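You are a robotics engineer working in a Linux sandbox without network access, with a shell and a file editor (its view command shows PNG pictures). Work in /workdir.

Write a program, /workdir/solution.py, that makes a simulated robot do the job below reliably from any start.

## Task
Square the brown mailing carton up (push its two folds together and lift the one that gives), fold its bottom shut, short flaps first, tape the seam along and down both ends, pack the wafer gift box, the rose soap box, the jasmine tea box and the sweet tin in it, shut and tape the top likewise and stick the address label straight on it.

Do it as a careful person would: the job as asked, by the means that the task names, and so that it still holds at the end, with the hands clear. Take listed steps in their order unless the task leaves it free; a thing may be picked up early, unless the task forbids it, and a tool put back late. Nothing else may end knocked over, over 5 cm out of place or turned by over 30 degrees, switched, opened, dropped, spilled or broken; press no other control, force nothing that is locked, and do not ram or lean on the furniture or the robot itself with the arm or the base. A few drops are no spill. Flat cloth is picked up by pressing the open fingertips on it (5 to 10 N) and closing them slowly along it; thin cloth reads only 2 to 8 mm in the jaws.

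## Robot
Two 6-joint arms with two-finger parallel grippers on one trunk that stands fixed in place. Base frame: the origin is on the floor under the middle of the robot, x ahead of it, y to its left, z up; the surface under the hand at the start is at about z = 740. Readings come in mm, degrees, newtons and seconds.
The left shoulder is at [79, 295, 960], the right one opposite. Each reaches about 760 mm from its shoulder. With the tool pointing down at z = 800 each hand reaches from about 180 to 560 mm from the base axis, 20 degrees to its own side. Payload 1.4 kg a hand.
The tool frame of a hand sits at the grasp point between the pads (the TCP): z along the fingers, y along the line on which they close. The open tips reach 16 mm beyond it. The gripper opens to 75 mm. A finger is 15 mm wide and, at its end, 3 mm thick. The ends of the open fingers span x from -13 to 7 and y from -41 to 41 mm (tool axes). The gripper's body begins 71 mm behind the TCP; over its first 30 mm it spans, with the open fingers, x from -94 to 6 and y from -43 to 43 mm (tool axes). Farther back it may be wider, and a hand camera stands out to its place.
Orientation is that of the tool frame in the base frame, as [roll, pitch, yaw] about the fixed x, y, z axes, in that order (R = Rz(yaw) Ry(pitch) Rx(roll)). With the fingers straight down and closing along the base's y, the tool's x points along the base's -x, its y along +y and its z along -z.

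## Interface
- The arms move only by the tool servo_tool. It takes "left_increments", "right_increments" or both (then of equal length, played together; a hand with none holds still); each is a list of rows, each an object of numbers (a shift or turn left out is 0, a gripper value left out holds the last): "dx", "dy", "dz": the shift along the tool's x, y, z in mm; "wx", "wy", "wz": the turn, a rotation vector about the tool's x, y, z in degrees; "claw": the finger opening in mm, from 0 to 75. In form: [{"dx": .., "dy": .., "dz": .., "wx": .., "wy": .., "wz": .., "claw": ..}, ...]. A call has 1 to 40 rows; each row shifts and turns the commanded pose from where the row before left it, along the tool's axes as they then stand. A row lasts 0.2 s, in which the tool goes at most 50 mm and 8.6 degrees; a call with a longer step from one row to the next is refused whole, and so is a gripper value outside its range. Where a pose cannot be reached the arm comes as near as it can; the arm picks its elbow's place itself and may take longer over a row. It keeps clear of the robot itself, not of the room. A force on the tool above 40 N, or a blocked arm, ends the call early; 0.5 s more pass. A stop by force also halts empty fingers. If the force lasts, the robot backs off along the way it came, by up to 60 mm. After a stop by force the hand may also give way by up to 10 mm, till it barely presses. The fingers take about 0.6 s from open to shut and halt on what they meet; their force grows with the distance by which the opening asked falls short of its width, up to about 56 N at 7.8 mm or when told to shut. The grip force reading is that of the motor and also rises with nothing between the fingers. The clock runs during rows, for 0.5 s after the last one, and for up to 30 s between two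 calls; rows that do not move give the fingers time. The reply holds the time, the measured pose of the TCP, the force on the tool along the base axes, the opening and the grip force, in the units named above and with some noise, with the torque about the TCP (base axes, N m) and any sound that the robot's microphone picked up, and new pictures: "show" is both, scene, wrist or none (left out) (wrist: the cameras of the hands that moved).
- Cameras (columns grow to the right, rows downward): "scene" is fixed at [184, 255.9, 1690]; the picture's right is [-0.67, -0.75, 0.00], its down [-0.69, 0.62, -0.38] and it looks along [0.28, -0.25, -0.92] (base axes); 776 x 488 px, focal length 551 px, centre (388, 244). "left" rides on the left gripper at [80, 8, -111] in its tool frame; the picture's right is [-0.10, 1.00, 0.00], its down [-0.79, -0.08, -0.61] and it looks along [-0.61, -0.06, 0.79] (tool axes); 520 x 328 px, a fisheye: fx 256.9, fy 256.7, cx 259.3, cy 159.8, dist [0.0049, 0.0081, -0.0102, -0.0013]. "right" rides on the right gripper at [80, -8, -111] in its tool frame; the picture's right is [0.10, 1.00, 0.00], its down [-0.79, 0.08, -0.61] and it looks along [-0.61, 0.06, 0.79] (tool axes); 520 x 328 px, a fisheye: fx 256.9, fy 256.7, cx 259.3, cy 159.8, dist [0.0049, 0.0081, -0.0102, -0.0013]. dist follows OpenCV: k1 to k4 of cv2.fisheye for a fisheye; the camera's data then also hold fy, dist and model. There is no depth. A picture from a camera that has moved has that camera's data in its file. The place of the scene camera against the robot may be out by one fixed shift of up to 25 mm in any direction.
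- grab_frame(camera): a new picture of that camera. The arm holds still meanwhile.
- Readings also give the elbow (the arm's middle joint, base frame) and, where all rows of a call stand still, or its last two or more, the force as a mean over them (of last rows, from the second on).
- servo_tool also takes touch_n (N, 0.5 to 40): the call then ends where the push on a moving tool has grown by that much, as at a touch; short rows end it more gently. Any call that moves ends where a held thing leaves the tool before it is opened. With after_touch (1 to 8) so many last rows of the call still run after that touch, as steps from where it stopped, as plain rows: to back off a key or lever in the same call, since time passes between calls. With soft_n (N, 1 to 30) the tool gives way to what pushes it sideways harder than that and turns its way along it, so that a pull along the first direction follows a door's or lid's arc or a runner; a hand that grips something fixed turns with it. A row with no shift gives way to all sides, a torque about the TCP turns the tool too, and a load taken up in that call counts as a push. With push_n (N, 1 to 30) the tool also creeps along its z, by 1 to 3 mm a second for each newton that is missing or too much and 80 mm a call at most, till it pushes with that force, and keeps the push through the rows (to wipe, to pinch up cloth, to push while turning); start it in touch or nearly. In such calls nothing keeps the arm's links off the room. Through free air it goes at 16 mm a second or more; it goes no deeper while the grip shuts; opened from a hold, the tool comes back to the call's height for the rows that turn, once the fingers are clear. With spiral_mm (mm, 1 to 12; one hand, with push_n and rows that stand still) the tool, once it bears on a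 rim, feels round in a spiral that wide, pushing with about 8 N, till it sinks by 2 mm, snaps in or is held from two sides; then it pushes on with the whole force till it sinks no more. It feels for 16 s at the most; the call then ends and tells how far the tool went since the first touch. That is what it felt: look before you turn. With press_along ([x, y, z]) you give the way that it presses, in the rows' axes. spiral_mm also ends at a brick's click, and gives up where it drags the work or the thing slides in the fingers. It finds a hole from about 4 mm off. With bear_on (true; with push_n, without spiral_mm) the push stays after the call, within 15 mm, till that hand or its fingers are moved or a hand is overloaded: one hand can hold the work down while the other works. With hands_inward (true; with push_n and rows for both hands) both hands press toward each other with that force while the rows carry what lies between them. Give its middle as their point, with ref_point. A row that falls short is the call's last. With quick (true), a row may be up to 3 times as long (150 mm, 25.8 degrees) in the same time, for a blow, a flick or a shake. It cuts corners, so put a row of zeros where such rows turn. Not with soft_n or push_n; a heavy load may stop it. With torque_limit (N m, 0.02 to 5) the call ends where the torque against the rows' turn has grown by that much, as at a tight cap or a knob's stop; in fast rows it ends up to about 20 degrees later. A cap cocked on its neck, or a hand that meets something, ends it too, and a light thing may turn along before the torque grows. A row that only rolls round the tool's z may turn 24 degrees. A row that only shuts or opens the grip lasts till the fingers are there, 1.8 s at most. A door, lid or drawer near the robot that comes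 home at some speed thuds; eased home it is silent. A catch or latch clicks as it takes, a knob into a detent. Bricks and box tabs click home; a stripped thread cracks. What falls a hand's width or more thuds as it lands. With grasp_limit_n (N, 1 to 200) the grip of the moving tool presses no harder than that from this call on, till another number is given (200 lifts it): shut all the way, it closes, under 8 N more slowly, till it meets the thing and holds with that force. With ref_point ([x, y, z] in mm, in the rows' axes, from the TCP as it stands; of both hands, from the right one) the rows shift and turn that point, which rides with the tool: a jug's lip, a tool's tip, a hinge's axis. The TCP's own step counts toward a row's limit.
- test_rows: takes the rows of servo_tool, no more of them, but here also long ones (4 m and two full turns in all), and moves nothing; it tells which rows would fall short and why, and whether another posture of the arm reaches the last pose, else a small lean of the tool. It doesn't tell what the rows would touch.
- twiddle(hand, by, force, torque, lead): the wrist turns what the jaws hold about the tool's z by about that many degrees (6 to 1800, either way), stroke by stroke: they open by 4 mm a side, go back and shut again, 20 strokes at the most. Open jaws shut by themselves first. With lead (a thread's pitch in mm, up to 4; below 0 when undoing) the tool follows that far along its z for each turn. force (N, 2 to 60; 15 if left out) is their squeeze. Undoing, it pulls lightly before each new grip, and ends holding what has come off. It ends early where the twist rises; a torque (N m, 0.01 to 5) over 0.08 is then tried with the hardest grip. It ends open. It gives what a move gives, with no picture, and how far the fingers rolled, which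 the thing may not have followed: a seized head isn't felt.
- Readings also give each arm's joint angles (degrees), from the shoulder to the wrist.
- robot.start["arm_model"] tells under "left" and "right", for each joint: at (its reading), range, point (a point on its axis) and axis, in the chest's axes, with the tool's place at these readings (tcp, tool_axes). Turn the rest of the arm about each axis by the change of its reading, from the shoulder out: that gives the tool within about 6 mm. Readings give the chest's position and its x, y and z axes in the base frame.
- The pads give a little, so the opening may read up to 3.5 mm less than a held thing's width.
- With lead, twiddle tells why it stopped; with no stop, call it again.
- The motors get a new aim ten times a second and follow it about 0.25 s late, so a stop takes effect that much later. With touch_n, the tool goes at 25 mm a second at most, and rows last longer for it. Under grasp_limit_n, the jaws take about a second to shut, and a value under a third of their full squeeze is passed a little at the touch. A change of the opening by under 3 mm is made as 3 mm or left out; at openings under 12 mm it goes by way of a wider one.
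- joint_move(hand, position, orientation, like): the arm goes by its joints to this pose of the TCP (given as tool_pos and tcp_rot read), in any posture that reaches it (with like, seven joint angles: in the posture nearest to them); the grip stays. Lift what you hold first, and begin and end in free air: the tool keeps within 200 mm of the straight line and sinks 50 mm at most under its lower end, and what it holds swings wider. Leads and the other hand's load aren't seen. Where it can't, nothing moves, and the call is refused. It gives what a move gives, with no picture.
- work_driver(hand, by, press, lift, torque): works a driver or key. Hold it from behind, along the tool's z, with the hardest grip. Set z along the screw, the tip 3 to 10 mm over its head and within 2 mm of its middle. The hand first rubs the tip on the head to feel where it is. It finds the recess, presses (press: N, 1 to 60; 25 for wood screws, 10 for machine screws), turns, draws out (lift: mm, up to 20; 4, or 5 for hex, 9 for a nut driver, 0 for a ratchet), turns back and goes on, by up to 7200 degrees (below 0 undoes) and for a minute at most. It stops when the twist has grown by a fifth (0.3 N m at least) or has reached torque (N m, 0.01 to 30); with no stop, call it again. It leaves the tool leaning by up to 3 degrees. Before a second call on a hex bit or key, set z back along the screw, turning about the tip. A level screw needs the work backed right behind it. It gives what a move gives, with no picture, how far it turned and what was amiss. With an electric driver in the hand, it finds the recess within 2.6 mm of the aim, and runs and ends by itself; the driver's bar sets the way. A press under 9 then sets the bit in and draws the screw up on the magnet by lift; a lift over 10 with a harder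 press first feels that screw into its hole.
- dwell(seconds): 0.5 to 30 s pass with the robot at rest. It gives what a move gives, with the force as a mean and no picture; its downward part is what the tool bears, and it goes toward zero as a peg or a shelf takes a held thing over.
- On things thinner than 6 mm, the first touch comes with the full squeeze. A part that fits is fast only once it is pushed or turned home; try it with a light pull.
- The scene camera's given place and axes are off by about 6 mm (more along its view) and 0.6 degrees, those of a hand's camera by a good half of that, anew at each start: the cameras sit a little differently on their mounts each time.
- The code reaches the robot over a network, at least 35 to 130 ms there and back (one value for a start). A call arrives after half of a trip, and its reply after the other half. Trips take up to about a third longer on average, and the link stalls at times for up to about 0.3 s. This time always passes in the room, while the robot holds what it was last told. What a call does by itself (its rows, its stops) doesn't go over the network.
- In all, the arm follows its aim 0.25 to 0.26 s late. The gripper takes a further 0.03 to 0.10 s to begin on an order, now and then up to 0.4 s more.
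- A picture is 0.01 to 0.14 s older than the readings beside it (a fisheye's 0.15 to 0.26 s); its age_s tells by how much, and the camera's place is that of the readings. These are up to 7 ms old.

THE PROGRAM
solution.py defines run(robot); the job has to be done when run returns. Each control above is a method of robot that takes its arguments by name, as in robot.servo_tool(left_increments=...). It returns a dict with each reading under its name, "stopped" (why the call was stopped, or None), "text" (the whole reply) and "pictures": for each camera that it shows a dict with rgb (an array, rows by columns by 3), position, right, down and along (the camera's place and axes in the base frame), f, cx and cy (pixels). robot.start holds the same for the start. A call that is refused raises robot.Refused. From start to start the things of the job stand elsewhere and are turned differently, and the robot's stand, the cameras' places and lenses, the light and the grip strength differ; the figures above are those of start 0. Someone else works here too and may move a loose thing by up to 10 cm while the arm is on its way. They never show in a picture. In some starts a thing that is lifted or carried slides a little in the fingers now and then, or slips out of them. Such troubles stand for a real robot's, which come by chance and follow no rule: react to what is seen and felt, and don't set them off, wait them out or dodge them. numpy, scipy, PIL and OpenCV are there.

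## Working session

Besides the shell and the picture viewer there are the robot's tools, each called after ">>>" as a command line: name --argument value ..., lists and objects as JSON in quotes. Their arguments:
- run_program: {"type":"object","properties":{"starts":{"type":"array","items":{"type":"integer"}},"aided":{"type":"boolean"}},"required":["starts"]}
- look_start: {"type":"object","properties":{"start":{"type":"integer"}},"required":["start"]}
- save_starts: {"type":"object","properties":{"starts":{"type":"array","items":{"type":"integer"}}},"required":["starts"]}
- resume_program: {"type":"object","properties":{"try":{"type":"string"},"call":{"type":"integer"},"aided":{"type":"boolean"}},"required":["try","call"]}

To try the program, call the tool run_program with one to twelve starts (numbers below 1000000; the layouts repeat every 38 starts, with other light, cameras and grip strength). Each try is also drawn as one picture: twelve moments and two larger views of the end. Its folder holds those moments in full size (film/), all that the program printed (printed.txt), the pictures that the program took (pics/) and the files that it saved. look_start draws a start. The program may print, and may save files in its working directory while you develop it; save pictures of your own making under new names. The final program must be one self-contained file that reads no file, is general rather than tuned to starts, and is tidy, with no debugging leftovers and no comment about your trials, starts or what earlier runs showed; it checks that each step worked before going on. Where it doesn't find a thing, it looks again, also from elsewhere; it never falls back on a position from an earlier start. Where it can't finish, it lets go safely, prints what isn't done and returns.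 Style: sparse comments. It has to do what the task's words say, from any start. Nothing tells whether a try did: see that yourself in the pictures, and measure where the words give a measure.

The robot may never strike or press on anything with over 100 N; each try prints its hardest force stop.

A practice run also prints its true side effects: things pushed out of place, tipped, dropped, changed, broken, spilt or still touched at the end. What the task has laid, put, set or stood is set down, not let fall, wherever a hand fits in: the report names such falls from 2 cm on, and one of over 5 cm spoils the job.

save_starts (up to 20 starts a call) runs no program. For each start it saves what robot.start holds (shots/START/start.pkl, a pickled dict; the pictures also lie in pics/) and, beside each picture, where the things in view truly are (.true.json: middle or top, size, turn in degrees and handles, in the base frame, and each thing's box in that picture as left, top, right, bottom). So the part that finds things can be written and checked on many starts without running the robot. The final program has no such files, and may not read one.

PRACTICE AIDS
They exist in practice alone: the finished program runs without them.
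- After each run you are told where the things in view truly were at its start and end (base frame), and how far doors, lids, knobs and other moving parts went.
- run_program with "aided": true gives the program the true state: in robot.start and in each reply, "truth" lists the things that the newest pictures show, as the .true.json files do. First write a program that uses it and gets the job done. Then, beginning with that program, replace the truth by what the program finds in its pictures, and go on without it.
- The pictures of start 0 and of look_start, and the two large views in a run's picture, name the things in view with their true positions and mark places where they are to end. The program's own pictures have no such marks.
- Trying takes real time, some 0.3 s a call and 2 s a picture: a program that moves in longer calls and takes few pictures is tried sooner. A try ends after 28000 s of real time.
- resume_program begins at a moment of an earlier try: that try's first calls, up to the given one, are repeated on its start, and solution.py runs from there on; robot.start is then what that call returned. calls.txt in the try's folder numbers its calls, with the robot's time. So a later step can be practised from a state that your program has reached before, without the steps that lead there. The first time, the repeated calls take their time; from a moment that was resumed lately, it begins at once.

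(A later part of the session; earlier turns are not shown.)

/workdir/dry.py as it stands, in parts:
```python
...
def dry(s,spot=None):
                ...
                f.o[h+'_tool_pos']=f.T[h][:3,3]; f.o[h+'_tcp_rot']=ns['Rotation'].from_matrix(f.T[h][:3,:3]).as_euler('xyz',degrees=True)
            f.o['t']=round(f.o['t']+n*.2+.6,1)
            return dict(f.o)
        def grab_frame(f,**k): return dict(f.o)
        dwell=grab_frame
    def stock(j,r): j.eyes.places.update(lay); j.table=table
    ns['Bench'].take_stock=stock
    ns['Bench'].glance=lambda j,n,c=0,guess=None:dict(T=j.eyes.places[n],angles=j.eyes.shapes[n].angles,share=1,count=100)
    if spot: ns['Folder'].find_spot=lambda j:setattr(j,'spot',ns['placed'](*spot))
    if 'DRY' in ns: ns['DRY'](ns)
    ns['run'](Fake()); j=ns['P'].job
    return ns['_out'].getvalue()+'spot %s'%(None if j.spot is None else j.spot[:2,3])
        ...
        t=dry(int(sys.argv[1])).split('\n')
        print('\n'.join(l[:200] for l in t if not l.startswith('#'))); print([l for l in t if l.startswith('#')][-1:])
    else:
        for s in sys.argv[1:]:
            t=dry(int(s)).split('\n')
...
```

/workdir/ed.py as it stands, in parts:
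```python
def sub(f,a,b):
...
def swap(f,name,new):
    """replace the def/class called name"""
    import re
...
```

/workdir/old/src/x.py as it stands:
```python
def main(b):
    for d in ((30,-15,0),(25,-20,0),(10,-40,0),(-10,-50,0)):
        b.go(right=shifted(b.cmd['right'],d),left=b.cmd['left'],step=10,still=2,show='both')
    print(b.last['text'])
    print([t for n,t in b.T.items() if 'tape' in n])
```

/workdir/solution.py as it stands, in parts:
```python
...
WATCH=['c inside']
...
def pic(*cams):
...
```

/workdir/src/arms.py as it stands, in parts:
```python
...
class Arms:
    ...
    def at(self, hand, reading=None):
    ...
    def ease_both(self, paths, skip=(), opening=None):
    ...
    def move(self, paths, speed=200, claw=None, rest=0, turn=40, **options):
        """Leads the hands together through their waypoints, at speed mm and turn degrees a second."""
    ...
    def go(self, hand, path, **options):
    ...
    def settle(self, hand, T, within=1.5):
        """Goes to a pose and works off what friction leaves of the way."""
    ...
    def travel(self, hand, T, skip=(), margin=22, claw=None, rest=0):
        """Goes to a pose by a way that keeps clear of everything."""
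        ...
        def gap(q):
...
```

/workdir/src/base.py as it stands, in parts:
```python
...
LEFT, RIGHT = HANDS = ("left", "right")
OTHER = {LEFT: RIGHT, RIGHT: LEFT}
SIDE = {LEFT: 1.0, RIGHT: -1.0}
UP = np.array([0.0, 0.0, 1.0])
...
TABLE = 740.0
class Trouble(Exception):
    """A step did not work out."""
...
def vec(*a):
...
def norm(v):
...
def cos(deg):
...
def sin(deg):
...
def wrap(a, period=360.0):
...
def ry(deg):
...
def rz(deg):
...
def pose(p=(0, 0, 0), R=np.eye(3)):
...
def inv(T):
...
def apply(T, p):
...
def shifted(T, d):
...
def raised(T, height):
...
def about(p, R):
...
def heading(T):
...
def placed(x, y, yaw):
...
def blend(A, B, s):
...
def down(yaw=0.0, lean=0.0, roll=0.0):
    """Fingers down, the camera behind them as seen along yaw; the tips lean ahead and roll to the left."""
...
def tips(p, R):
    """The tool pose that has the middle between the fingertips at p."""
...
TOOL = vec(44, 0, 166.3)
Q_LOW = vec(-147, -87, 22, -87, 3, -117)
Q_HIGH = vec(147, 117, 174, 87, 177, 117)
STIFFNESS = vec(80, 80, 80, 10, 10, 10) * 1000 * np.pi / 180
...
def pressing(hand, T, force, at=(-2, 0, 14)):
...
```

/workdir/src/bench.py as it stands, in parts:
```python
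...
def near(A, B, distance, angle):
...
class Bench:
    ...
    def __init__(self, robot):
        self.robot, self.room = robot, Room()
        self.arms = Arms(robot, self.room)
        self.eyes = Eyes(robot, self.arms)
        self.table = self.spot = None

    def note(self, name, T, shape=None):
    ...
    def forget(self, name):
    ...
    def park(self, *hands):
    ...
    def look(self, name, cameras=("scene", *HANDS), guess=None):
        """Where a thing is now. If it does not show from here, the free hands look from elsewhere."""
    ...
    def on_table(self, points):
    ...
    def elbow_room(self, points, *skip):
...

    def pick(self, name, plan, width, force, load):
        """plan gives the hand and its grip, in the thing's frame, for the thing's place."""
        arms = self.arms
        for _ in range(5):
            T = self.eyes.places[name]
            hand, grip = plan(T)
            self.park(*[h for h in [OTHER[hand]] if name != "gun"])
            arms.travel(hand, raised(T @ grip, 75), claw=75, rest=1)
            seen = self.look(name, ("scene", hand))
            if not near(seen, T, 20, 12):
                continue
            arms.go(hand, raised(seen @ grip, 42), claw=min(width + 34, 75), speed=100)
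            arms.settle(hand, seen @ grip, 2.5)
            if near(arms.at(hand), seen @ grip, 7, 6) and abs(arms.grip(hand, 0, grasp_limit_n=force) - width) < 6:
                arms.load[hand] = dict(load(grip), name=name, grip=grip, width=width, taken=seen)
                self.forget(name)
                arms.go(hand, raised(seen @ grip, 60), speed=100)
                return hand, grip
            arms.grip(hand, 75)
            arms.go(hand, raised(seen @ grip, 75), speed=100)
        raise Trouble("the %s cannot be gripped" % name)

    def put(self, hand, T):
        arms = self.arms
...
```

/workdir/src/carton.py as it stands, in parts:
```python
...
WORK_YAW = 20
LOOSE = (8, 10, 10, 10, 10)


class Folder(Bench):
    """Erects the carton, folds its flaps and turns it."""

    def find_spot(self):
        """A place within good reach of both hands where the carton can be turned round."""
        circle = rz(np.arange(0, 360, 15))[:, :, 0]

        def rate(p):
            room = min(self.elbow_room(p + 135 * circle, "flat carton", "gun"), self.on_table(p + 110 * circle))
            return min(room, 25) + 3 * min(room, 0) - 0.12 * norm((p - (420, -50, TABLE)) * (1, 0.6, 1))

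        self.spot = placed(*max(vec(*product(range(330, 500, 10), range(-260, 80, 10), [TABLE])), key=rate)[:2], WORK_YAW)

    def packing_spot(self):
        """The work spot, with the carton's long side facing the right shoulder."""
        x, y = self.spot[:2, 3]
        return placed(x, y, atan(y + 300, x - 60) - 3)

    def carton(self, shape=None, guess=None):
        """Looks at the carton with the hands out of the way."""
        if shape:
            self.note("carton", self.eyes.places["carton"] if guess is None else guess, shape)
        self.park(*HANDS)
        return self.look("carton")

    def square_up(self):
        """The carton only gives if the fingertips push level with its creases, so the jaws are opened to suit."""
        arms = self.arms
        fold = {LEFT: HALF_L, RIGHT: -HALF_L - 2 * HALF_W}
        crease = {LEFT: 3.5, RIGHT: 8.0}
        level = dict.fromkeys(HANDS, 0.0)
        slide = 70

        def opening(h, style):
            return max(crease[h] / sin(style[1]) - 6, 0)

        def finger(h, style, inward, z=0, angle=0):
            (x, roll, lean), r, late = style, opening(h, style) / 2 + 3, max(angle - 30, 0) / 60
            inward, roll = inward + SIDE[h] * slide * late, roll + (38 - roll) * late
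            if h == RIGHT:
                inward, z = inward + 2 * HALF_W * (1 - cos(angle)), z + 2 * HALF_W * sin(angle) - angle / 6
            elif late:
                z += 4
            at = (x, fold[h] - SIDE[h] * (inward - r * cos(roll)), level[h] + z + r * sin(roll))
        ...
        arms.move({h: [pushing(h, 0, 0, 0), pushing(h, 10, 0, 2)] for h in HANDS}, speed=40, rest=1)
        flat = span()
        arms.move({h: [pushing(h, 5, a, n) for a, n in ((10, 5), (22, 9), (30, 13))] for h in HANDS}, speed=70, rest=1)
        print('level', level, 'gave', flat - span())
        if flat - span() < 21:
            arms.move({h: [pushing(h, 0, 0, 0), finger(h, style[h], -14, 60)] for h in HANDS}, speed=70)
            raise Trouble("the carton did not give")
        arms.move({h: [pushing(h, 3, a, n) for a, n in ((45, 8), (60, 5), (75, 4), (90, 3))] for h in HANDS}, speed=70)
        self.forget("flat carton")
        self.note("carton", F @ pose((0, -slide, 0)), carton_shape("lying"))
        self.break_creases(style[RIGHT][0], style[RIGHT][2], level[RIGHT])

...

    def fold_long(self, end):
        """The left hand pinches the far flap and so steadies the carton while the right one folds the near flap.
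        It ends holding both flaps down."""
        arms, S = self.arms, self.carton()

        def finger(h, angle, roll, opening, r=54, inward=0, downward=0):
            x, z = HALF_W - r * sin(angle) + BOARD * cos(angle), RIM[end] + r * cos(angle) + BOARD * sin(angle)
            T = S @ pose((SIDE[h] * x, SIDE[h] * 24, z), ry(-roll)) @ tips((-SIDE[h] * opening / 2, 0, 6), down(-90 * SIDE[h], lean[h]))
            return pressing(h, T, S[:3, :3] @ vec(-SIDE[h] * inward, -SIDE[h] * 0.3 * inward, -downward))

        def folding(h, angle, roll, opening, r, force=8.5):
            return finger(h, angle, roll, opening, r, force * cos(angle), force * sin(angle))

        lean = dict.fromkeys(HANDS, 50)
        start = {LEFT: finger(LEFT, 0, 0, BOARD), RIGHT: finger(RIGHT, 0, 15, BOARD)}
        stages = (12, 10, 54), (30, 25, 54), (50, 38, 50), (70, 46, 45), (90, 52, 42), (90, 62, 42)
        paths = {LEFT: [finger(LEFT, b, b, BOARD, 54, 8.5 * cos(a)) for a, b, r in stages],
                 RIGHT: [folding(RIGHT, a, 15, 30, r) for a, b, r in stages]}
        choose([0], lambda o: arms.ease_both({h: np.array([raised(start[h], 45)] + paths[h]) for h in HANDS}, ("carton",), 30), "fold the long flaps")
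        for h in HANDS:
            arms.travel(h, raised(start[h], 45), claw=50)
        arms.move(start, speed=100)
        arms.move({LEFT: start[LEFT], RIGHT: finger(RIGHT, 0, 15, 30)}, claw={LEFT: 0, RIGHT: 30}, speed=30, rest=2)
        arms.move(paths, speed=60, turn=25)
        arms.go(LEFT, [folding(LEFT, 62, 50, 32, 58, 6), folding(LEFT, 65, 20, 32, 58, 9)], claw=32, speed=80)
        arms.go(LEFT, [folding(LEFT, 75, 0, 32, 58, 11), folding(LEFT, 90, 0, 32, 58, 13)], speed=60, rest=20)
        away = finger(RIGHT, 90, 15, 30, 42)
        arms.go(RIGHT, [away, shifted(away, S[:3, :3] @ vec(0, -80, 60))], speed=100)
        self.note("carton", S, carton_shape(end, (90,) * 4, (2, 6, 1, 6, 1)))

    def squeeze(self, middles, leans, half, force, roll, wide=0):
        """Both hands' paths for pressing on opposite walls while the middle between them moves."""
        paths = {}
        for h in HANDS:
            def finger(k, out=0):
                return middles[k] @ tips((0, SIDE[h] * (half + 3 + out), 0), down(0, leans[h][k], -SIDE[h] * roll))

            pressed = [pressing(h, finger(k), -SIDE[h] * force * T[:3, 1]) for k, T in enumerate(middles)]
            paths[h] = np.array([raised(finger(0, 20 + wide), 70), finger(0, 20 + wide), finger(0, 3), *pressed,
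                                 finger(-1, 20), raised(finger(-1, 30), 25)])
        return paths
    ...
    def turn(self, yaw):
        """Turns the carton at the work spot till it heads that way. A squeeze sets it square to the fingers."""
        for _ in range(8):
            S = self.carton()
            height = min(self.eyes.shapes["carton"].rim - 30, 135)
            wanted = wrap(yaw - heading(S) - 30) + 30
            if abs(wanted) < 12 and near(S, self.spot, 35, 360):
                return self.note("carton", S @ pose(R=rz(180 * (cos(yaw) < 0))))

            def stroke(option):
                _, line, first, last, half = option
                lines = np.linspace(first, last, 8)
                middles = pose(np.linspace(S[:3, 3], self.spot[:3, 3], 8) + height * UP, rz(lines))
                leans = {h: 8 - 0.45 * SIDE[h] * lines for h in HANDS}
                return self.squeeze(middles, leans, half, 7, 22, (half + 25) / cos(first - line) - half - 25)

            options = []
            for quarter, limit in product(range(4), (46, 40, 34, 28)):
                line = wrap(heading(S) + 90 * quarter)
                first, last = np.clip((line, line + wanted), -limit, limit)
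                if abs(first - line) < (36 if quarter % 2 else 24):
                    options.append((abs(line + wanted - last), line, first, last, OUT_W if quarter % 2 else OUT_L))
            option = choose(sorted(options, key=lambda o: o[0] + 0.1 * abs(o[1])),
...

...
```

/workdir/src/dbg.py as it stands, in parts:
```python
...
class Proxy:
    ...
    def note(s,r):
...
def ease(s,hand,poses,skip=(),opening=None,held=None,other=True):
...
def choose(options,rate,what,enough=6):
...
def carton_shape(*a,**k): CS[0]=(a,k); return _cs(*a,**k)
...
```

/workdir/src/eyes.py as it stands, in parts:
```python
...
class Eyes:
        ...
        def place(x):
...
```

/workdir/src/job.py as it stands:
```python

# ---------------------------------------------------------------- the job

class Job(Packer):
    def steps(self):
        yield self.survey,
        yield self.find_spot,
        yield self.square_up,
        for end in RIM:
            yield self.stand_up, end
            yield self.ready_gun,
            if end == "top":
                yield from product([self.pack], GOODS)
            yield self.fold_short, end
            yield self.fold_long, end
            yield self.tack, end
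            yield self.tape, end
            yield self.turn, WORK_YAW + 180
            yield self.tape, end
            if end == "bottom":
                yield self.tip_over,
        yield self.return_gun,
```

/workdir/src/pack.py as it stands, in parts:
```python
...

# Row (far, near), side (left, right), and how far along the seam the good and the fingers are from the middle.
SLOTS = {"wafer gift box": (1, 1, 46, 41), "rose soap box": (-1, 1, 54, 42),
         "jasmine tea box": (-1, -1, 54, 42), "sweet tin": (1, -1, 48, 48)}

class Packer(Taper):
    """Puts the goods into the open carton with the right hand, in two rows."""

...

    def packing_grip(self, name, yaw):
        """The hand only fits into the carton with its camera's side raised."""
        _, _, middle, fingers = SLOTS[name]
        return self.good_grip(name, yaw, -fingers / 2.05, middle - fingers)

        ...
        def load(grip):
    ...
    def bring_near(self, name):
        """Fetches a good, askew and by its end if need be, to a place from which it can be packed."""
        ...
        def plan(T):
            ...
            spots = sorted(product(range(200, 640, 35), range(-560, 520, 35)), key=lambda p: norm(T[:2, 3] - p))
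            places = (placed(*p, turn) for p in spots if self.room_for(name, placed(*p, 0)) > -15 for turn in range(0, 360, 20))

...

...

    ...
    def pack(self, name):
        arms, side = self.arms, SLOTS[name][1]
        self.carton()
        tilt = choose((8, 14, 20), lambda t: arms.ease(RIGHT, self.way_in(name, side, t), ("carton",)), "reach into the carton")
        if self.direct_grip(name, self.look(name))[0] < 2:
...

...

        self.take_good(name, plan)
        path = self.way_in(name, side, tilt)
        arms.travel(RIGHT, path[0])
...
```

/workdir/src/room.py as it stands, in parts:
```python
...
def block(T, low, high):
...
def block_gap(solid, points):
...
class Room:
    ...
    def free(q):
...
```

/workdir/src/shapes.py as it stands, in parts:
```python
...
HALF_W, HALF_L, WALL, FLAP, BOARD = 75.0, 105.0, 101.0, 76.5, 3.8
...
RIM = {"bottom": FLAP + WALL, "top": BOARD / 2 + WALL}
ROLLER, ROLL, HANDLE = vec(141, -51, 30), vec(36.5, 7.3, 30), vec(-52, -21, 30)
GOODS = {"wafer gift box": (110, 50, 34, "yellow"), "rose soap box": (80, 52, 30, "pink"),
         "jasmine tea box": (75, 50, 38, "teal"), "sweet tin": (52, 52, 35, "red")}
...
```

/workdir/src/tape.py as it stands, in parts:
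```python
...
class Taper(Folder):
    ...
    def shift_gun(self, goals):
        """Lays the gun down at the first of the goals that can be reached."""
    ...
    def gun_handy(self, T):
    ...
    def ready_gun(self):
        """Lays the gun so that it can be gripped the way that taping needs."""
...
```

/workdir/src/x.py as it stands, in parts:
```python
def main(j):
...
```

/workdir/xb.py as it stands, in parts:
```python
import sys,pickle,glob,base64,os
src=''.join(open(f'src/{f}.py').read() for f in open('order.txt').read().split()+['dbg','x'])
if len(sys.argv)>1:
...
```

View /workdir/v/a.png

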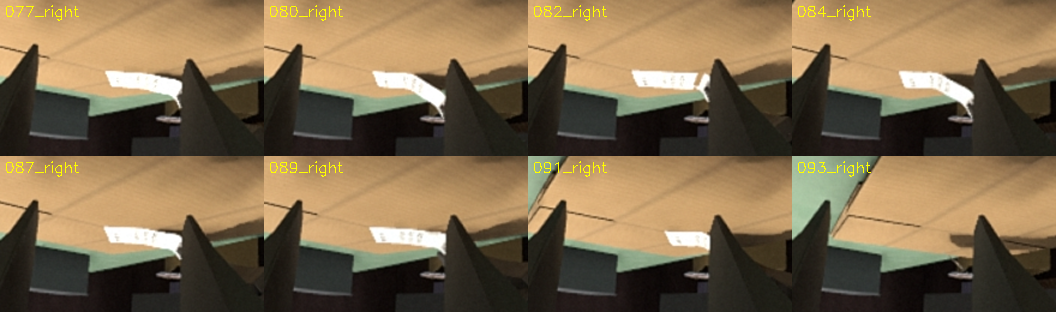

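```bash
cd /workdir && cat > /tmp/e.py <<'E'
from ed import *
sub('base','Q_LOW = vec(-147, -87, 22, -87, 3, -117)','Q_LOW = vec(-147, -87, 22, -87, 3, -116)')
sub('base','Q_HIGH = vec(147, 117, 174, 87, 177, 117)','Q_HIGH = vec(147, 117, 174, 87, 177, 116)')
sub('bench','self.table = self.spot = None','self.table = self.spot = None\n        self.reserved = []')
swap('bench','room_for','''
    def footprint(self, name, T):
        corners = self.eyes.shapes[name].outline
        outline = np.linspace(corners, np.roll(corners, 1, 0), 6, endpoint=False).reshape(-1, 2)
        return apply(T, np.c_[outline, np.zeros(len(outline))])

    def out_of_way(self, name, T):
        """How far a thing here is from the space that the carton needs."""
        points = self.footprint(name, T)
        return min([norm(points - self.spot[:3, 3]).min() - 135] + [block_gap(b, points).min() for b in self.reserved])

    def room_for(self, name, T):
        points = self.footprint(name, T)
        return min(self.on_table(points), self.elbow_room(points, name), self.out_of_way(name, T))
''')
swap('bench','pick','''
    def pick(self, name, plan, width, force, load):
        """plan gives the hand and its grip, in the thing's frame, for the thing's place."""
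        arms = self.arms
        hand, grip = plan(self.eyes.places[name])
        for _ in range(6):
            self.park(*[h for h in [OTHER[hand]] if name != "gun"])
            arms.travel(hand, raised(self.eyes.places[name] @ grip, 75), claw=75, rest=1)
            seen = self.look(name, ("scene", hand))
            hand, grip = plan(seen)
            if not near(raised(seen @ grip, 75), arms.aim[hand], 25, 15):
                continue
            arms.go(hand, raised(seen @ grip, 42), claw=min(width + 34, 75), speed=100)
            arms.settle(hand, seen @ grip, 2.5)
            if near(arms.at(hand), seen @ grip, 7, 6) and abs(arms.grip(hand, 0, grasp_limit_n=force) - width) < 6:
                arms.load[hand] = dict(load(grip), name=name, grip=grip, width=width, taken=seen)
                self.forget(name)
                arms.go(hand, raised(seen @ grip, 60), speed=100)
                return hand, grip
            arms.grip(hand, 75)
            arms.go(hand, raised(seen @ grip, 75), speed=100)
        raise Trouble("the %s cannot be gripped" % name)
''')
swap('carton','find_spot','''
    def find_spot(self):
        """A place within good reach of both hands where the carton can be turned round."""
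        circle = rz(np.arange(0, 360, 15))[:, :, 0]

        def rate(p):
            room = min(self.elbow_room(p + 135 * circle, "flat carton", "gun", *GOODS), self.on_table(p + 90 * circle))
            crowd = sum(self.room.gap(p[None], 135, self.room.solids.keys() - {name}) < 0 for name in GOODS)
            return min(room, 20) + 3 * min(room, 0) - 3 * crowd - 0.12 * norm((p - (410, -50, TABLE)) * (1, 0.6, 1))

        self.spot = placed(*max(vec(*product(range(330, 500, 10), range(-260, 80, 10), [TABLE])), key=rate)[:2], WORK_YAW)

    def find_flat_spot(self):
        """A place for the flat carton where both hands get at its folds. The way there is kept free."""
        F = self.eyes.places["flat carton"]
        things = {name: self.footprint(name, T) for name, T in self.eyes.places.items() if name != "flat carton"}

        def needed(G):
            return [block(G, (-30, -325, -50), (95, 185, 50))] + [
                block(blend(F, G, s), (-127, -255, -50), (127, 105, 50)) for s in (0.5, 1)]

        def cost(G):
            blocks = needed(G)
            gaps = {name: min(block_gap(b, points).min() for b in blocks) for name, points in things.items()}
            overhang = -self.on_table(apply(G, [(-75, 125, 0), (-75, -275, 0)]))
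            overlap = max(0, overhang, 5 - gaps["feeder"], 5 - gaps.get("leaflet", 5))
            return (norm((apply(G, FLAT_MIDDLE) - (405, -70, TABLE)) * (1, 0.6, 1)) + 3 * abs(heading(G))
                    + 30 * sum(gaps[name] < 0 for name in GOODS) + 20 * overlap)

        grid = product(range(315, 481, 15), range(-310, 31, 20), (0, -8, 8, -16))
        self.flat_spot = min((placed(*p) @ pose(-FLAT_MIDDLE) for p in grid), key=cost)
        if cost(F) < cost(self.flat_spot) + 45:
            self.flat_spot = F
        self.reserved = needed(self.flat_spot)

    def slide_flat(self):
        """Drags the flat carton to its place under the fingertips."""
        arms = self.arms

        def paths(option):
            x, y, lean = option
            ways = {}
            for h in HANDS:
                T = blend(F, self.flat_spot, np.linspace(0, 1, 6)) @ tips(FLAT_MIDDLE + (x, y + 95 * SIDE[h], 10), down(0, lean, -20 * SIDE[h]))
                way = (T[-1] - T[0])[:3, 3]
                way /= max(norm(way), 10)
                ways[h] = np.array([raised(T[0], 45), raised(T[0], 6), pressing(h, T[0], -5 * UP),
                                    *(pressing(h, shifted(P, 7 * way), 2.5 * way - 5 * UP) for P in T),
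                                    pressing(h, T[-1], -4 * UP), raised(T[-1], 45)])
            return ways

        for _ in range(4):
            self.park(*HANDS)
            F = self.look("flat carton")
            if near(F @ pose(FLAT_MIDDLE), self.flat_spot @ pose(FLAT_MIDDLE), 12, 4):
                return
            ways = paths(choose(product((0, 40, 80, -40), (0, 60, -60), (8, 25)),
                                lambda o: arms.ease_both(paths(o), ("table", "flat carton"), 0), "slide the carton"))
            for h in HANDS:
                arms.travel(h, ways[h][0], claw=0)
            for part in (np.s_[1:3], np.s_[3:-2], np.s_[-2:]):
                arms.move({h: ways[h][part] for h in HANDS}, speed=60, rest=1)
            self.note("flat carton", self.flat_spot)
        self.park(*HANDS)
        self.look("flat carton")
''')
sub('carton','LOOSE = (8, 10, 10, 10, 10)','LOOSE = (8, 10, 10, 10, 10)\nFLAT_MIDDLE = vec(0, -HALF_W, 0)')
sub('carton','''    """Erects the carton, folds its flaps and turns it."""
''','''    """Erects the carton, folds its flaps and turns it."""

    flat_spot = None
''')
sub('carton','''        self.forget("flat carton")
''','''        self.forget("flat carton")
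        self.reserved = []
''')
swap('carton','fold_long','''
    def fold_long(self, end):
        """The right hand keeps the short flaps down till the left one has turned the far flap over them.
        Then it folds the near flap, while the left one steadies the carton and ends holding both flaps down."""
        arms, S = self.arms, self.carton()

        def finger(h, angle, roll, opening, r=54, inward=0, downward=0):
            x, z = HALF_W - r * sin(angle) + BOARD * cos(angle), RIM[end] + r * cos(angle) + BOARD * sin(angle)
            y, lean = style[h]
            T = S @ pose((SIDE[h] * x, y, z), ry(-roll)) @ tips((-SIDE[h] * opening / 2, 0, 6), down(-90 * SIDE[h], lean))
            return pressing(h, T, S[:3, :3] @ vec(-SIDE[h] * inward, -SIDE[h] * 0.3 * inward, -downward))

        def folding(h, angle, roll, opening, r, force=8.5):
            return finger(h, angle, roll, opening, r, force * cos(angle), force * sin(angle))

        def twisting(angle, inward, downward):
            T = finger(LEFT, angle, angle, BOARD, 54, inward)
            return pressing(LEFT, T, -downward * UP, apply(inv(T) @ S, (0, style[LEFT][0], RIM[end])))

        def plan(option):
            y, lean, roll = option
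            style.update({LEFT: (y, lean), RIGHT: (y - 48, 50)})
            stages = (12, 36, 54), (30, 38, 54), (50, 42, 50), (70, 46, 45), (90, 52, 42), (90, 62, 42)
            return (S @ tips((-40, 0, RIM[end] - 14), down(0, 12, roll)),
                    {LEFT: finger(LEFT, 0, 0, BOARD), RIGHT: finger(RIGHT, 0, 15, BOARD)},
                    {LEFT: np.array([twisting(b, 8.5 * cos(a), 1.5) for a, b, r in stages]),
                     RIGHT: np.array([folding(RIGHT, a, 15, 30, r) for a, b, r in stages])})

        def rate(option):
            hold, start, paths = plan(option)
            first = {LEFT: np.array([raised(start[LEFT], 45), start[LEFT], twisting(36, 0, 0)]),
                     RIGHT: np.array([arms.aim[RIGHT], raised(hold, 100), hold])}
            return min(arms.ease_both(first, ("carton",), 50), arms.ease_both(paths, ("carton",), 30),
                       arms.ease(RIGHT, raised(start[RIGHT], 45), ("carton",), other=False))

        style = {}
        hold, start, paths = plan(choose(product((60, 70, 80), (50, 60, 70), (0, 5)), rate, "fold the long flaps"))
        arms.travel(LEFT, raised(start[LEFT], 45), claw=50)
        arms.go(LEFT, start[LEFT], speed=100)
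        arms.grip(LEFT, 0, grasp_limit_n=200)
        arms.travel(RIGHT, raised(hold, 110), claw=75)
        arms.go(RIGHT, hold, speed=120)
        pic('scene')
        arms.go(LEFT, [twisting(a, 0, 4.5) for a in (5, 20, 36)], speed=60, turn=25)
        pic('scene')
        arms.go(RIGHT, raised(hold, 110), speed=150)
        arms.travel(RIGHT, raised(start[RIGHT], 45), claw=50)
        arms.go(RIGHT, start[RIGHT], speed=100)
        pic('scene')
        arms.go(RIGHT, finger(RIGHT, 0, 15, 30), claw=30, speed=30)
        arms.move(paths, speed=60, turn=25)
        pic('scene')
        arms.go(LEFT, [folding(LEFT, 62, 50, 32, 58, 6), folding(LEFT, 65, 20, 32, 58, 9)], claw=32, speed=80)
        arms.go(LEFT, [folding(LEFT, 75, 0, 32, 58, 11), folding(LEFT, 90, 0, 32, 58, 13)], speed=60, rest=20)
        away = finger(RIGHT, 90, 15, 30, 42)
        arms.go(RIGHT, [away, shifted(away, S[:3, :3] @ vec(0, -80, 60))], speed=100)
        pic('scene')
        self.note("carton", S, carton_shape(end, (90,) * 4, (2, 6, 1, 6, 1)))
''')
sub('carton','''            wanted = wrap(yaw''','''            roll = 22 if self.eyes.shapes["carton"].angles[1] > 45 else 35
            wanted = wrap(yaw''')
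sub('carton','half, 7, 22, (half','half, 7, roll, (half')
sub('pack','''# Row (far, near), side (left, right), and how far along the seam the good and the fingers are from the middle.
SLOTS = {"wafer gift box": (1, 1, 46, 41), "rose soap box": (-1, 1, 54, 42),
         "jasmine tea box": (-1, -1, 54, 42), "sweet tin": (1, -1, 48, 48)}''','''# Side (left, right), and how far along the seam the good and the fingers are from the carton's middle.
SLOTS = {"wafer gift box": (1, 50, 43), "rose soap box": (-1, 64, 48),
         "jasmine tea box": (1, 58, 46), "sweet tin": (-1, 48, 48)}''')
sub('pack','''with the right hand, in two rows."""''','''with the right hand, whose wrist only fits in along the far wall."""''')
sub('pack','_, _, middle, fingers = SLOTS','_, middle, fingers = SLOTS')
swap('pack','way_in','''
    def way_in(self, name, tilt):
        """From above the carton's middle, where the flaps leave most room, down to the good's place."""
        side, y, _ = SLOTS[name]
        x, y, z, roll = vec((tilt, y - 20, 205, tilt), (tilt, y - 17, 150, 0.7 * tilt), (5, y - 10, 100, 4),
                            (24, y - 5, 72, 15), (36, y, 54, 15), (36, y, 15, 15)).T
        return self.eyes.places["carton"] @ pose(np.c_[x, side * y, z], ry(-roll)) @ self.packing_grip(name, -90 * side)
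''')
sub('pack','arms, side = self.arms, SLOTS[name][1]','arms = self.arms')
sub('pack','self.way_in(name, side, t)','self.way_in(name, t)')
sub('pack','self.way_in(name, side, tilt)','self.way_in(name, tilt)')
open('src/label.py','w').write('''

# ---------------------------------------------------------------- labelling
# A label's frame lies in its middle, with x along it and away from the end that is gripped.

LABEL_ON_FEEDER = pose((-26, 0, 75.5))
TAB = 38.0


def label_grip(tilt, slant, bend=None, opening=0):
    """The fingers at the label's free end, which the lower one has bent up that far."""
    bend = tilt if bend is None else bend
    edge = vec(-TAB / 2 - TAB * cos(bend), 0, TAB * sin(bend))
    return pose(edge, ry(tilt - 90)) @ tips((opening / 2, 0, -19), down(90, slant))


class Labeller(Packer):
    """Takes the label from its feeder with the left hand, and sticks it on along the seam."""

    def label_place(self):
        return self.eyes.places["carton"] @ pose((-22, 0, RIM["top"] + BOARD), rz(-90))

    def laying(self, slant):
        """The hand's way while the label settles from its far end on."""
        return [self.label_place() @ pose((50 * (1 - cos(a)), 0, 2 * TAB * sin(a) + z)) @ label_grip(45, slant)
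                for a, z in ((52, 45), (52, 5), (35, 0), (18, 0), (0, -2))]

    def take_label(self):
        arms = self.arms

        def way(L, tilt, slant):
            wide = min(1.1 * tilt, 75)
            under = label_grip(tilt, slant, 0, wide)
            return L @ np.array([shifted(under, (-25, 0, 50)), shifted(under, (-22, 0, 2)), under,
                                 shifted(label_grip(tilt, slant), (15, 0, 90))])

        def plan(L):
            return choose(product((45, 55, 65), (0, 15, -15, 30, -30)), lambda o: min(
                arms.ease(LEFT, way(L, *o), ("feeder",), 60), arms.ease(LEFT, self.laying(o[1]), ("carton",), 0)), "take the label", 4)

        L = self.look("feeder") @ LABEL_ON_FEEDER
        for _ in range(4):
            arms.travel(LEFT, way(L, *plan(L))[0], claw=75, rest=1)
            L = self.look("feeder", ("scene", LEFT)) @ LABEL_ON_FEEDER
            tilt, slant = plan(L)
            above, before, under, lifted = way(L, tilt, slant)
            if near(above, arms.aim[LEFT], 25, 20):
                break
        wide = min(1.1 * tilt, 75)
        arms.go(LEFT, above, claw=wide)
        arms.settle(LEFT, before)
        lag = (arms.aim[LEFT] - before)[:3, 3] / 2
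        arms.go(LEFT, shifted(under, lag), speed=50)
        pic(LEFT)
        for share in (0.35, 0.75):
            arms.go(LEFT, shifted(L @ label_grip(tilt, slant, tilt * share, wide * (1 - share)), lag), claw=wide * (1 - share))
        arms.go(LEFT, shifted(L @ label_grip(tilt, slant), lag), claw=0, rest=4, grasp_limit_n=7)
        arms.grip(LEFT, 0, grasp_limit_n=200)
        arms.go(LEFT, lifted, speed=50)
        grip = label_grip(90, slant)
        balls = vec(*product((-20, 20), (-5,), (35, 65, 95), (22,)))
        arms.load[LEFT] = dict(name="label", balls=balls, weight=0, middle=(0, 0, 0), width=0, slant=slant)

    def stick_label(self):
        """The glue holds on to the finger too, so the right hand keeps the label down while the left one lets go."""
        arms, L = self.arms, self.label_place()
        path = self.laying(arms.load[LEFT]["slant"])

        def dab(x, force=6, y=0):
            T = L @ tips((x, y, 0), down(90, 8, 22))
            return [raised(T, 12), pressing(RIGHT, T, -force * UP)]

        arms.travel(LEFT, path[0], rest=1)
        pic('scene', LEFT, RIGHT)
        arms.go(LEFT, path[1:], speed=50, rest=1)
        pic('scene', LEFT, RIGHT)
        arms.load[LEFT] = None
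        arms.travel(RIGHT, raised(dab(22)[0], 25), claw=0)
        arms.go(RIGHT, dab(22, 10), speed=60, rest=1)
        arms.grip(LEFT, 14)
        pic('scene', LEFT)
        arms.go(LEFT, shifted(path[-1], L[:3, :3] @ vec(-25, 0, -6)), speed=40)
        pic('scene', LEFT)
        arms.go(LEFT, shifted(path[-1], L[:3, :3] @ vec(-70, 0, 0)), speed=40)
        pic('scene', LEFT)
        arms.go(LEFT, raised(arms.aim[LEFT], 50))
        for x in (47, 9, -9, -28, -47):
            arms.go(RIGHT, [raised(arms.at(RIGHT), 14), *dab(x)], speed=80, rest=2)
        arms.go(RIGHT, raised(arms.at(RIGHT), 50))

    def label(self):
        self.carton()
        self.take_label()
        self.stick_label()
        self.carton()
''')
open('src/job.py','w').write('''

# ---------------------------------------------------------------- the job

class Job(Labeller):
    def make_room(self):
        self.find_spot()
        self.find_flat_spot()
        self.ready_gun()
        for name in GOODS:
            if self.out_of_way(name, self.eyes.places[name]) < 0:
                self.bring_near(name)
        self.slide_flat()

    def steps(self):
        yield self.survey,
        yield self.make_room,
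        yield self.square_up,
        for end in RIM:
            yield self.stand_up, end
            for i, name in enumerate(GOODS if end == "top" else ()):
                if i == 2:
                    yield self.turn, heading(self.packing_spot()) + 180
                yield self.pack, name
            yield self.fold_short, end
            yield self.fold_long, end
            yield self.tack, end
            yield self.tape, end
            yield self.turn, WORK_YAW + 180
            yield self.tape, end
            if end == "bottom":
                yield self.tip_over,
        yield self.label,
        yield self.return_gun,
''')
open('order.txt','w').write('base cam room arms shapes eyes bench carton tape pack label job')
open('src/x.py','w').write('def main(j): WATCH.extend(GOODS); steps(j,99)\n')
E
python3 - < /tmp/e.py && python3 xb.py && export OMP_NUM_THREADS=1 && time python3 dry.py 35 | cut -c1-150
```

```text
=== 0 survey [] done at call 4
   chose move the tape gun 7.6 (T(552,-407,740,56) 12) (1, 0.5s)
   chose move the tape gun 7.6 (T(552,-407,740,56) 12) (1, 0.4s)
=== 1 make_room [] done at call 17
   chose get at the folds 3.6 {'left': (30, 16, 0), 'right': (30, 16, 0)} (5, 0.1s)
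level {'left': np.float64(-11.198333594067321), 'right': np.float64(-8.92458040120539)} gave 119.04699801477918
=== 2 square_up [] done at call 30
   chose stand the carton up 12.6 (0 35 45 left) (8, 0.0s)
=== 3 stand_up ['bottom'] done at call 38
   chose fold the short flaps 8.1 10 (1, 0.0s)
=== 4 fold_short ['bottom'] done at call 48
   chose fold the long flaps -0.3 (60 50 0) (18, 0.2s)
      ease left 38: spare 47 at 0 [-23  17  82  40 123  33]; robot 76 at [ 1 33]; other 999
      ease right -0: spare -0 at 0 [-32  14  89  87  73 -34]; robot 72 at [ 1 33]; other 999
      ease left 30: spare 30 at 5 [-50   6 144 -39  74  62]; robot 75 at [ 5 28]; other 999
      ease right 28: spare 28 at 0 [ 22   6 102  42  41 -87]; robot 76 at [ 4 33]; other 999
      ease right 26: spare 26 at 0 [ 22   0 100  61  40 -85]; robot 79 at [ 0 33]; other 999
=== 5 fold_long ['bottom'] done at call 69
      gun [ 166.4 -340.7  129.4] a -173 side -54 twist -36 
      gun [  33.6 -100.5  279.8] a 87 side -8 twist -0 
      gun [ -24.4 -104.8  168.6] a 87 side 5 twist 0 
      gun [-23.5 -30.4 169.4] a 87 side 5 twist 1 
      gun [ 26.  -94.8 333.4] a 103 side -7 twist 2 
      gun [ 26.  -94.8 333.4] a 103 side -7 twist 2 
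=== 6 tack ['bottom'] done at call 79
      gun [  35.8 -167.1  199.3] a 89 side -8 twist 0 
   chose brace the carton 34.0 0 (1, 0.0s)
      gun [  35.8 -167.1  199.3] a 89 side -8 twist 0 
      gun [  38.5 -151.1  151.6] a 90 side -8 twist 0 
      gun [ 18.6 -54.8 150.2] a 101 side -5 twist 7 
      gun [ 16.3 -54.5 213.1] a 100 side -5 twist 7 
      gun [  32.7 -103.4  246.2] a 92 side -8 twist 2 
      gun [ -24.7 -104.   169.2] a 89 side 5 twist 1 
      gun [ -24.7 -104.   169.2] a 89 side 5 twist 1 
      gun [-22.8 -11.9 169.6] a 87 side 4 twist 1 
      gun [-22.8 -11.9 169.6] a 87 side 4 twist 1 
      gun [-22.8 -11.9 169.6] a 87 side 4 twist 1 
      gun [-19.   77.1 171.2] a 86 side 4 twist 1 
      gun [ 28.7  27.8 341.5] a 106 side -8 twist 2 
runs 18
      gun [ 166.4 -340.7  129.4] a -173 side -54 twist -36 
=== 7 tape ['bottom'] done at call 99
   chose turn the carton 10.3 (64.0 -70.0 -46.0 46.0 78.8) (1, 0.0s)
   chose turn the carton 7.0 (0.0 -44.0 -44.0 20.0 108.8) (1, 0.0s)
=== 8 turn [200] done at call 116
      gun [ 166.4 -340.7  129.4] a -173 side -54 twist -36 
      gun [  35.8 -167.1  199.3] a 89 side -8 twist 0 
   chose brace the carton 34.0 0 (1, 0.0s)
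      gun [  35.8 -167.1  199.3] a 89 side -8 twist 0 
      gun [  38.5 -151.1  151.6] a 90 side -8 twist 0 
      gun [ 18.6 -54.8 150.2] a 101 side -5 twist 7 
      gun [ 16.3 -54.5 213.1] a 100 side -5 twist 7 
      gun [  32.7 -103.4  246.2] a 92 side -8 twist 2 
      gun [ -24.7 -104.   169.2] a 89 side 5 twist 1 
      gun [ -24.7 -104.   169.2] a 89 side 5 twist 1 
      gun [-22.8 -11.9 169.6] a 87 side 4 twist 1 
      gun [-22.8 -11.9 169.6] a 87 side 4 twist 1 
      gun [-22.8 -11.9 169.6] a 87 side 4 twist 1 
      gun [-19.   77.1 171.2] a 86 side 4 twist 1 
      gun [ 28.7  27.8 341.5] a 106 side -8 twist 2 
runs 18
      gun [ 166.4 -340.7  129.4] a -173 side -54 twist -36 
=== 9 tape ['bottom'] done at call 141
   chose turn the carton over 14.9 ((30 -10 0) 0 170) (2, 0.0s)
=== 10 tip_over [] done at call 148
   chose stand the carton up 7.2 (0 25 45 left) (2, 0.0s)
=== 11 stand_up ['top'] done at call 157
   chose reach into the carton 11.3 8 (1, 0.0s)
   chose fetch the wafer gift box 5.5 ((0 0 0) 10 left 0) (3, 0.0s)
   chose set the wafer gift box down 4.9 T(340,140,740,0) (3168, 1.6s)
   chose fetch the wafer gift box 5.5 ((0 0 0) 10 left 0) (3, 0.0s)
   chose set the wafer gift box down 4.9 T(340,140,740,0) (3168, 1.6s)
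   at [29.9 40.4 52.9] for [27.  39.1 48.5]
=== 12 pack ['wafer gift box'] done at call 181
   chose reach into the carton 9.3 8 (1, 0.0s)
   chose fetch the rose soap box 1.7 ((0 20 -12) 42 right 180) (442, 0.2s)
   chose set the rose soap box down 7.6 T(480,-280,740,-120) (913, 0.5s)
   chose fetch the rose soap box 1.7 ((0 20 -12) 42 right 180) (442, 0.2s)
   chose set the rose soap box down 7.6 T(480,-280,740,-120) (913, 0.6s)
   at [ 30.6 -44.7  48.9] for [ 28.1 -43.5  44.4]
=== 13 pack ['rose soap box'] done at call 205
   chose turn the carton 9.6 (76.53767779197437 -57.462322208025626 -46.0 46.0 78.8) (1, 0.0s)
   chose turn the carton 3.4 (0.0 -44.0 -44.0 32.537677791974374 108.8) (1, 0.0s)
=== 14 turn [np.float64(212.53767779197437)] done at call 222
   chose reach into the carton 13.2 8 (1, 0.0s)
   chose fetch the jasmine tea box 8.7 ((0 0 0) 50 left 0) (15, 0.0s)
   chose set the jasmine tea box down 8.2 T(375,-245,740,-40) (1835, 1.1s)
   chose fetch the jasmine tea box 8.7 ((0 0 0) 50 left 0) (15, 0.0s)
   chose set the jasmine tea box down 8.2 T(375,-245,740,-40) (1835, 1.1s)
   at [28.8 43.1 56.8] for [26.  41.7 52.2]
=== 15 pack ['jasmine tea box'] done at call 246
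   chose reach into the carton 9.5 8 (1, 0.0s)
   chose fetch the sweet tin 9.7 ((0 0 0) 30 right 270) (34, 0.0s)
   chose set the sweet tin down 9.1 T(585,-175,740,140) (62, 0.1s)
   chose fetch the sweet tin 9.7 ((0 0 0) 30 right 270) (34, 0.0s)
   chose set the sweet tin down 9.1 T(585,-175,740,140) (62, 0.1s)
   at [ 29.4 -44.5  53.6] for [ 26.8 -43.5  49.3]
=== 16 pack ['sweet tin'] done at call 270
   chose fold the short flaps 14.3 10 (1, 0.0s)
=== 17 fold_short ['top'] done at call 280
   chose fold the long flaps -0.3 (60 50 0) (18, 0.2s)
      ease left 37: spare 39 at 2 [-39  10 134 -23  93  45]; robot 74 at [ 1 33]; other 999
      ease right -0: spare -0 at 0 [-32  14  89  87  73 -34]; robot 71 at [ 2 33]; other 999
      ease left 16: spare 25 at 5 [-50  24 147 -61  74  62]; robot 31 at [ 5 27]; other 999
      ease right 28: spare 28 at 0 [ 22  10 115  25  41 -87]; robot 73 at [ 4 33]; other 999
      ease right 30: spare 30 at 0 [ 22   2 115  44  40 -85]; robot 79 at [ 0 33]; other 999
=== 18 fold_long ['top'] done at call 301
      gun [ 166.4 -340.7  129.4] a -173 side -54 twist -36 
      gun [  37.3 -100.5  205.9] a 87 side -8 twist -0 
      gun [ -26.4 -104.8   93.8] a 87 side 5 twist 0 
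      gun [-25.3 -30.9  94.8] a 87 side 5 twist 1 
      gun [ 29.5 -95.8 260. ] a 103 side -7 twist 2 
      gun [ 29.5 -95.8 260. ] a 103 side -7 twist 2 
=== 19 tack ['top'] done at call 311
      gun [  39.1 -168.1  124.1] a 89 side -8 twist 0 
   chose brace the carton 35.9 0 (1, 0.0s)
      gun [  39.1 -168.1  124.1] a 89 side -8 twist 0 
      gun [  41.5 -151.8   75.5] a 90 side -8 twist 0 
      gun [ 20.4 -55.   73.4] a 101 side -5 twist 7 
      gun [ 19.  -54.8 137.3] a 101 side -5 twist 7 
      gun [  36.2 -103.9  171.6] a 92 side -8 twist 2 
      gun [ -26.7 -103.9   94.4] a 89 side 5 twist 1 
      gun [ -26.7 -103.9   94.4] a 89 side 5 twist 1 
      gun [-24.6 -12.4  95.1] a 87 side 4 twist 1 
      gun [-24.6 -12.4  95.1] a 87 side 4 twist 1 
      gun [-24.6 -12.4  95.1] a 87 side 4 twist 1 
      gun [-20.4  76.2  96.9] a 86 side 4 twist 1 
      gun [ 32.3  28.2 268.2] a 106 side -8 twist 2 
runs 18
      gun [ 166.4 -340.7  129.4] a -173 side -54 twist -36 
=== 20 tape ['top'] done at call 331
   chose turn the carton 25.4 (64.0 -70.0 -46.0 46.0 78.8) (1, 0.0s)
   chose turn the carton 24.2 (0.0 -44.0 -44.0 20.0 108.8) (1, 0.0s)
=== 21 turn [200] done at call 348
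      gun [ 166.4 -340.7  129.4] a -173 side -54 twist -36 
      gun [  39.1 -168.1  124.1] a 89 side -8 twist 0 
   chose brace the carton 35.9 0 (1, 0.0s)
      gun [  39.1 -168.1  124.1] a 89 side -8 twist 0 
      gun [  41.5 -151.8   75.5] a 90 side -8 twist 0 
      gun [ 20.4 -55.   73.4] a 101 side -5 twist 7 
      gun [ 19.  -54.8 137.3] a 101 side -5 twist 7 
      gun [  36.2 -103.9  171.6] a 92 side -8 twist 2 
      gun [ -26.7 -103.9   94.4] a 89 side 5 twist 1 
      gun [ -26.7 -103.9   94.4] a 89 side 5 twist 1 
      gun [-24.6 -12.4  95.1] a 87 side 4 twist 1 
      gun [-24.6 -12.4  95.1] a 87 side 4 twist 1 
      gun [-24.6 -12.4  95.1] a 87 side 4 twist 1 
      gun [-20.4  76.2  96.9] a 86 side 4 twist 1 
      gun [ 32.3  28.2 268.2] a 106 side -8 twist 2 
runs 18
      gun [ 166.4 -340.7  129.4] a -173 side -54 twist -36 
=== 22 tape ['top'] done at call 373
   chose take the label 4.5 (45 -15) (3, 0.0s)
   chose take the label 4.5 (45 -15) (3, 0.0s)
=== 23 label [] done at call 412
   chose move the tape gun 7.6 (T(411,-414,740,6) 12) (1, 0.0s)
   chose move the tape gun 7.6 (T(411,-414,740,6) 12) (1, 0.0s)
      gun [ 163.7 -343.2  115.4] a -176 side -54 twist -36 
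      gun [  13.3 -432.6  112.5] a -14 side -76 twist 14 
=== 24 return_gun [] done at call 424
=== end at call 424
spot [410. -50.]
['#424 shift_gun/put r t 852.0 [ 363 -441  847] e [ 2 -1  2] F [ 0.4 -0.8  0.2] op 56.0']
real	0m32.703s
user	0m32.224s
sys	0m0.379s
```

```bash
cd /workdir && cat > /tmp/e.py <<'E'
from ed import *
sub('carton','''            first = {LEFT: np.array([raised(start[LEFT], 45), start[LEFT], twisting(36, 0, 0)]),
                     RIGHT: np.array([arms.aim[RIGHT], raised(hold, 100), hold])}
''','''            first = {LEFT: np.array([start[LEFT], twisting(36, 0, 0)]), RIGHT: hold}
''')
sub('carton','''(S @ tips((-40, 0, RIM[end] - 14), down(0, 12, roll)),''','''(S @ tips([(-30, 0, RIM[end] + 100), (-40, 0, RIM[end] - 14)], down(0, vec(25, 12), roll)),''')
sub('carton','''        arms.travel(RIGHT, raised(hold, 110), claw=75)
        arms.go(RIGHT, hold, speed=120)''','''        arms.travel(RIGHT, hold[0], claw=75)
        arms.go(RIGHT, hold[1], speed=120)''')
sub('carton','arms.go(RIGHT, raised(hold, 110), speed=150)','arms.go(RIGHT, hold[0], speed=150)')
s=open('dry.py').read().replace("not l.startswith('#')","not l.startswith(('#','      gun'))")
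s=s.replace("""*[re.sub(r'\\s+',' ',l)[:110]+' |' for l in t if re.search(r'^DRY|^Trouble|Error|^      ease',l)][-4:]""","""*dict.fromkeys([re.sub(r'\\s+',' ',l).replace('chose','')[:70 if 'ease' in l or 'Tr' in l else 34]+' |' for l in t if re.search(r'^DRY|^Trouble|Error|^      ease \\w+ -|chose [a-z ]+ (-|[01]\\.)',l) and 'chose fetch' not in l])""")
open('dry.py','w').write(s)
E
python3 - < /tmp/e.py && python3 xb.py && cat > dall.sh <<'E'
export OMP_NUM_THREADS=1; cd /workdir
echo ${@:-$(seq 0 37)} | xargs -n 1 -P 2 python3 dry.py 2>&1 >/dev/null
E
cat > dall.sh <<'E'
export OMP_NUM_THREADS=1; cd /workdir
L=${@:-$(seq 0 37)}; A=$(echo $L | tr ' ' '\n' | awk 'NR%2'); B=$(echo $L | tr ' ' '\n' | awk '!(NR%2)')
python3 dry.py s $A > /tmp/d1.txt 2>&1 & python3 dry.py s $B > /tmp/d2.txt 2>&1; wait; sort -n /tmp/d1.txt /tmp/d2.txt
E
sed -i 's/for s in sys.argv\[1:\]:/for s in sys.argv[2:]:/' dry.py; (sh dall.sh > /tmp/dall.txt &) ; sleep 45; cat /tmp/d1.txt /tmp/d2.txt
```

```text
0 spot [410. -50.] steps 25 |
1 spot [410. -50.] steps 25 |
3 spot [420. -80.] steps 1 |   move the tape gun -99.0 None (0, | Trouble: no room or reach to move the tape gun |
5 spot [410. -50.] steps 1 |   move the tape gun -99.0 None (0, | Trouble: no room or reach to move the tape gun |
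7 spot [410. -60.] steps 1 |   move the tape gun -99.0 None (0, | Trouble: no room or reach to move the tape gun |
9 spot [410. -50.] steps 25 |
11 spot [410. -50.] steps 1 |   move the tape gun -99.0 None (0, | Trouble: no room or reach to move the tape gun |
```

```bash
cd /workdir && pkill -f dry.py; cat > /tmp/e.py <<'E'
from ed import *
swap('tape','ready_gun','''
    def gun_places(self):
        """Free places for the gun, the nearest first."""
        moves = product(range(-240, 241, 30), range(-180, 121, 30), range(-20, 131, 10))
        for x, y, turn in sorted(moves, key=lambda m: np.hypot(m[0], m[1]) + abs(m[2])):
            T = shifted(self.eyes.places["gun"], (x, y, 0)) @ about(ROLL, rz(turn))
            if self.room_for("gun", T) > 20:
                yield T

    def ready_gun(self):
        """Lays the gun so that it can be gripped the way that taping needs."""
        G = self.eyes.places["gun"]
        if self.gun_handy(G) < 2 or self.out_of_way("gun", G) < 0:
            self.shift_gun(lambda: (T for T in self.gun_places() if self.gun_handy(T) > 11))
''')
sub('job','''        self.ready_gun()
''','''        if self.out_of_way("gun", self.eyes.places["gun"]) < 0:
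            self.shift_gun(self.gun_places)
''')
sub('job','''            yield self.fold_short, end
''','''            yield self.ready_gun,
            yield self.fold_short, end
''')
E
python3 - < /tmp/e.py && python3 xb.py && (sh dall.sh > /tmp/dall.txt &) ; sleep 100; cat /tmp/d1.txt /tmp/d2.txt
```

```text
0 spot [410. -50.] steps 27 |
2 spot [410. -50.] steps 25 |   stand the carton up 0.5 (20 45 3 |   take the label -7.7 (65 -30) (15 |  ease left -8: spare 11 at 1 [ 37 -3 163 18 128 -48]; robot -15 at [1  | Trouble: no room or reach to take the label |
1 spot [410. -50.] steps 27 |
3 spot [420. -80.] steps 1 |   slide the carton -27.4 (0 60 8)  |  ease right -27: spare -1 at 2 [ 3 -5 174 -6 84 49]; robot -55 at [ 4  | Trouble: no room or reach to slide the carton |
5 spot [410. -50.] steps 27 |
7 spot [410. -60.] steps 27 |
```

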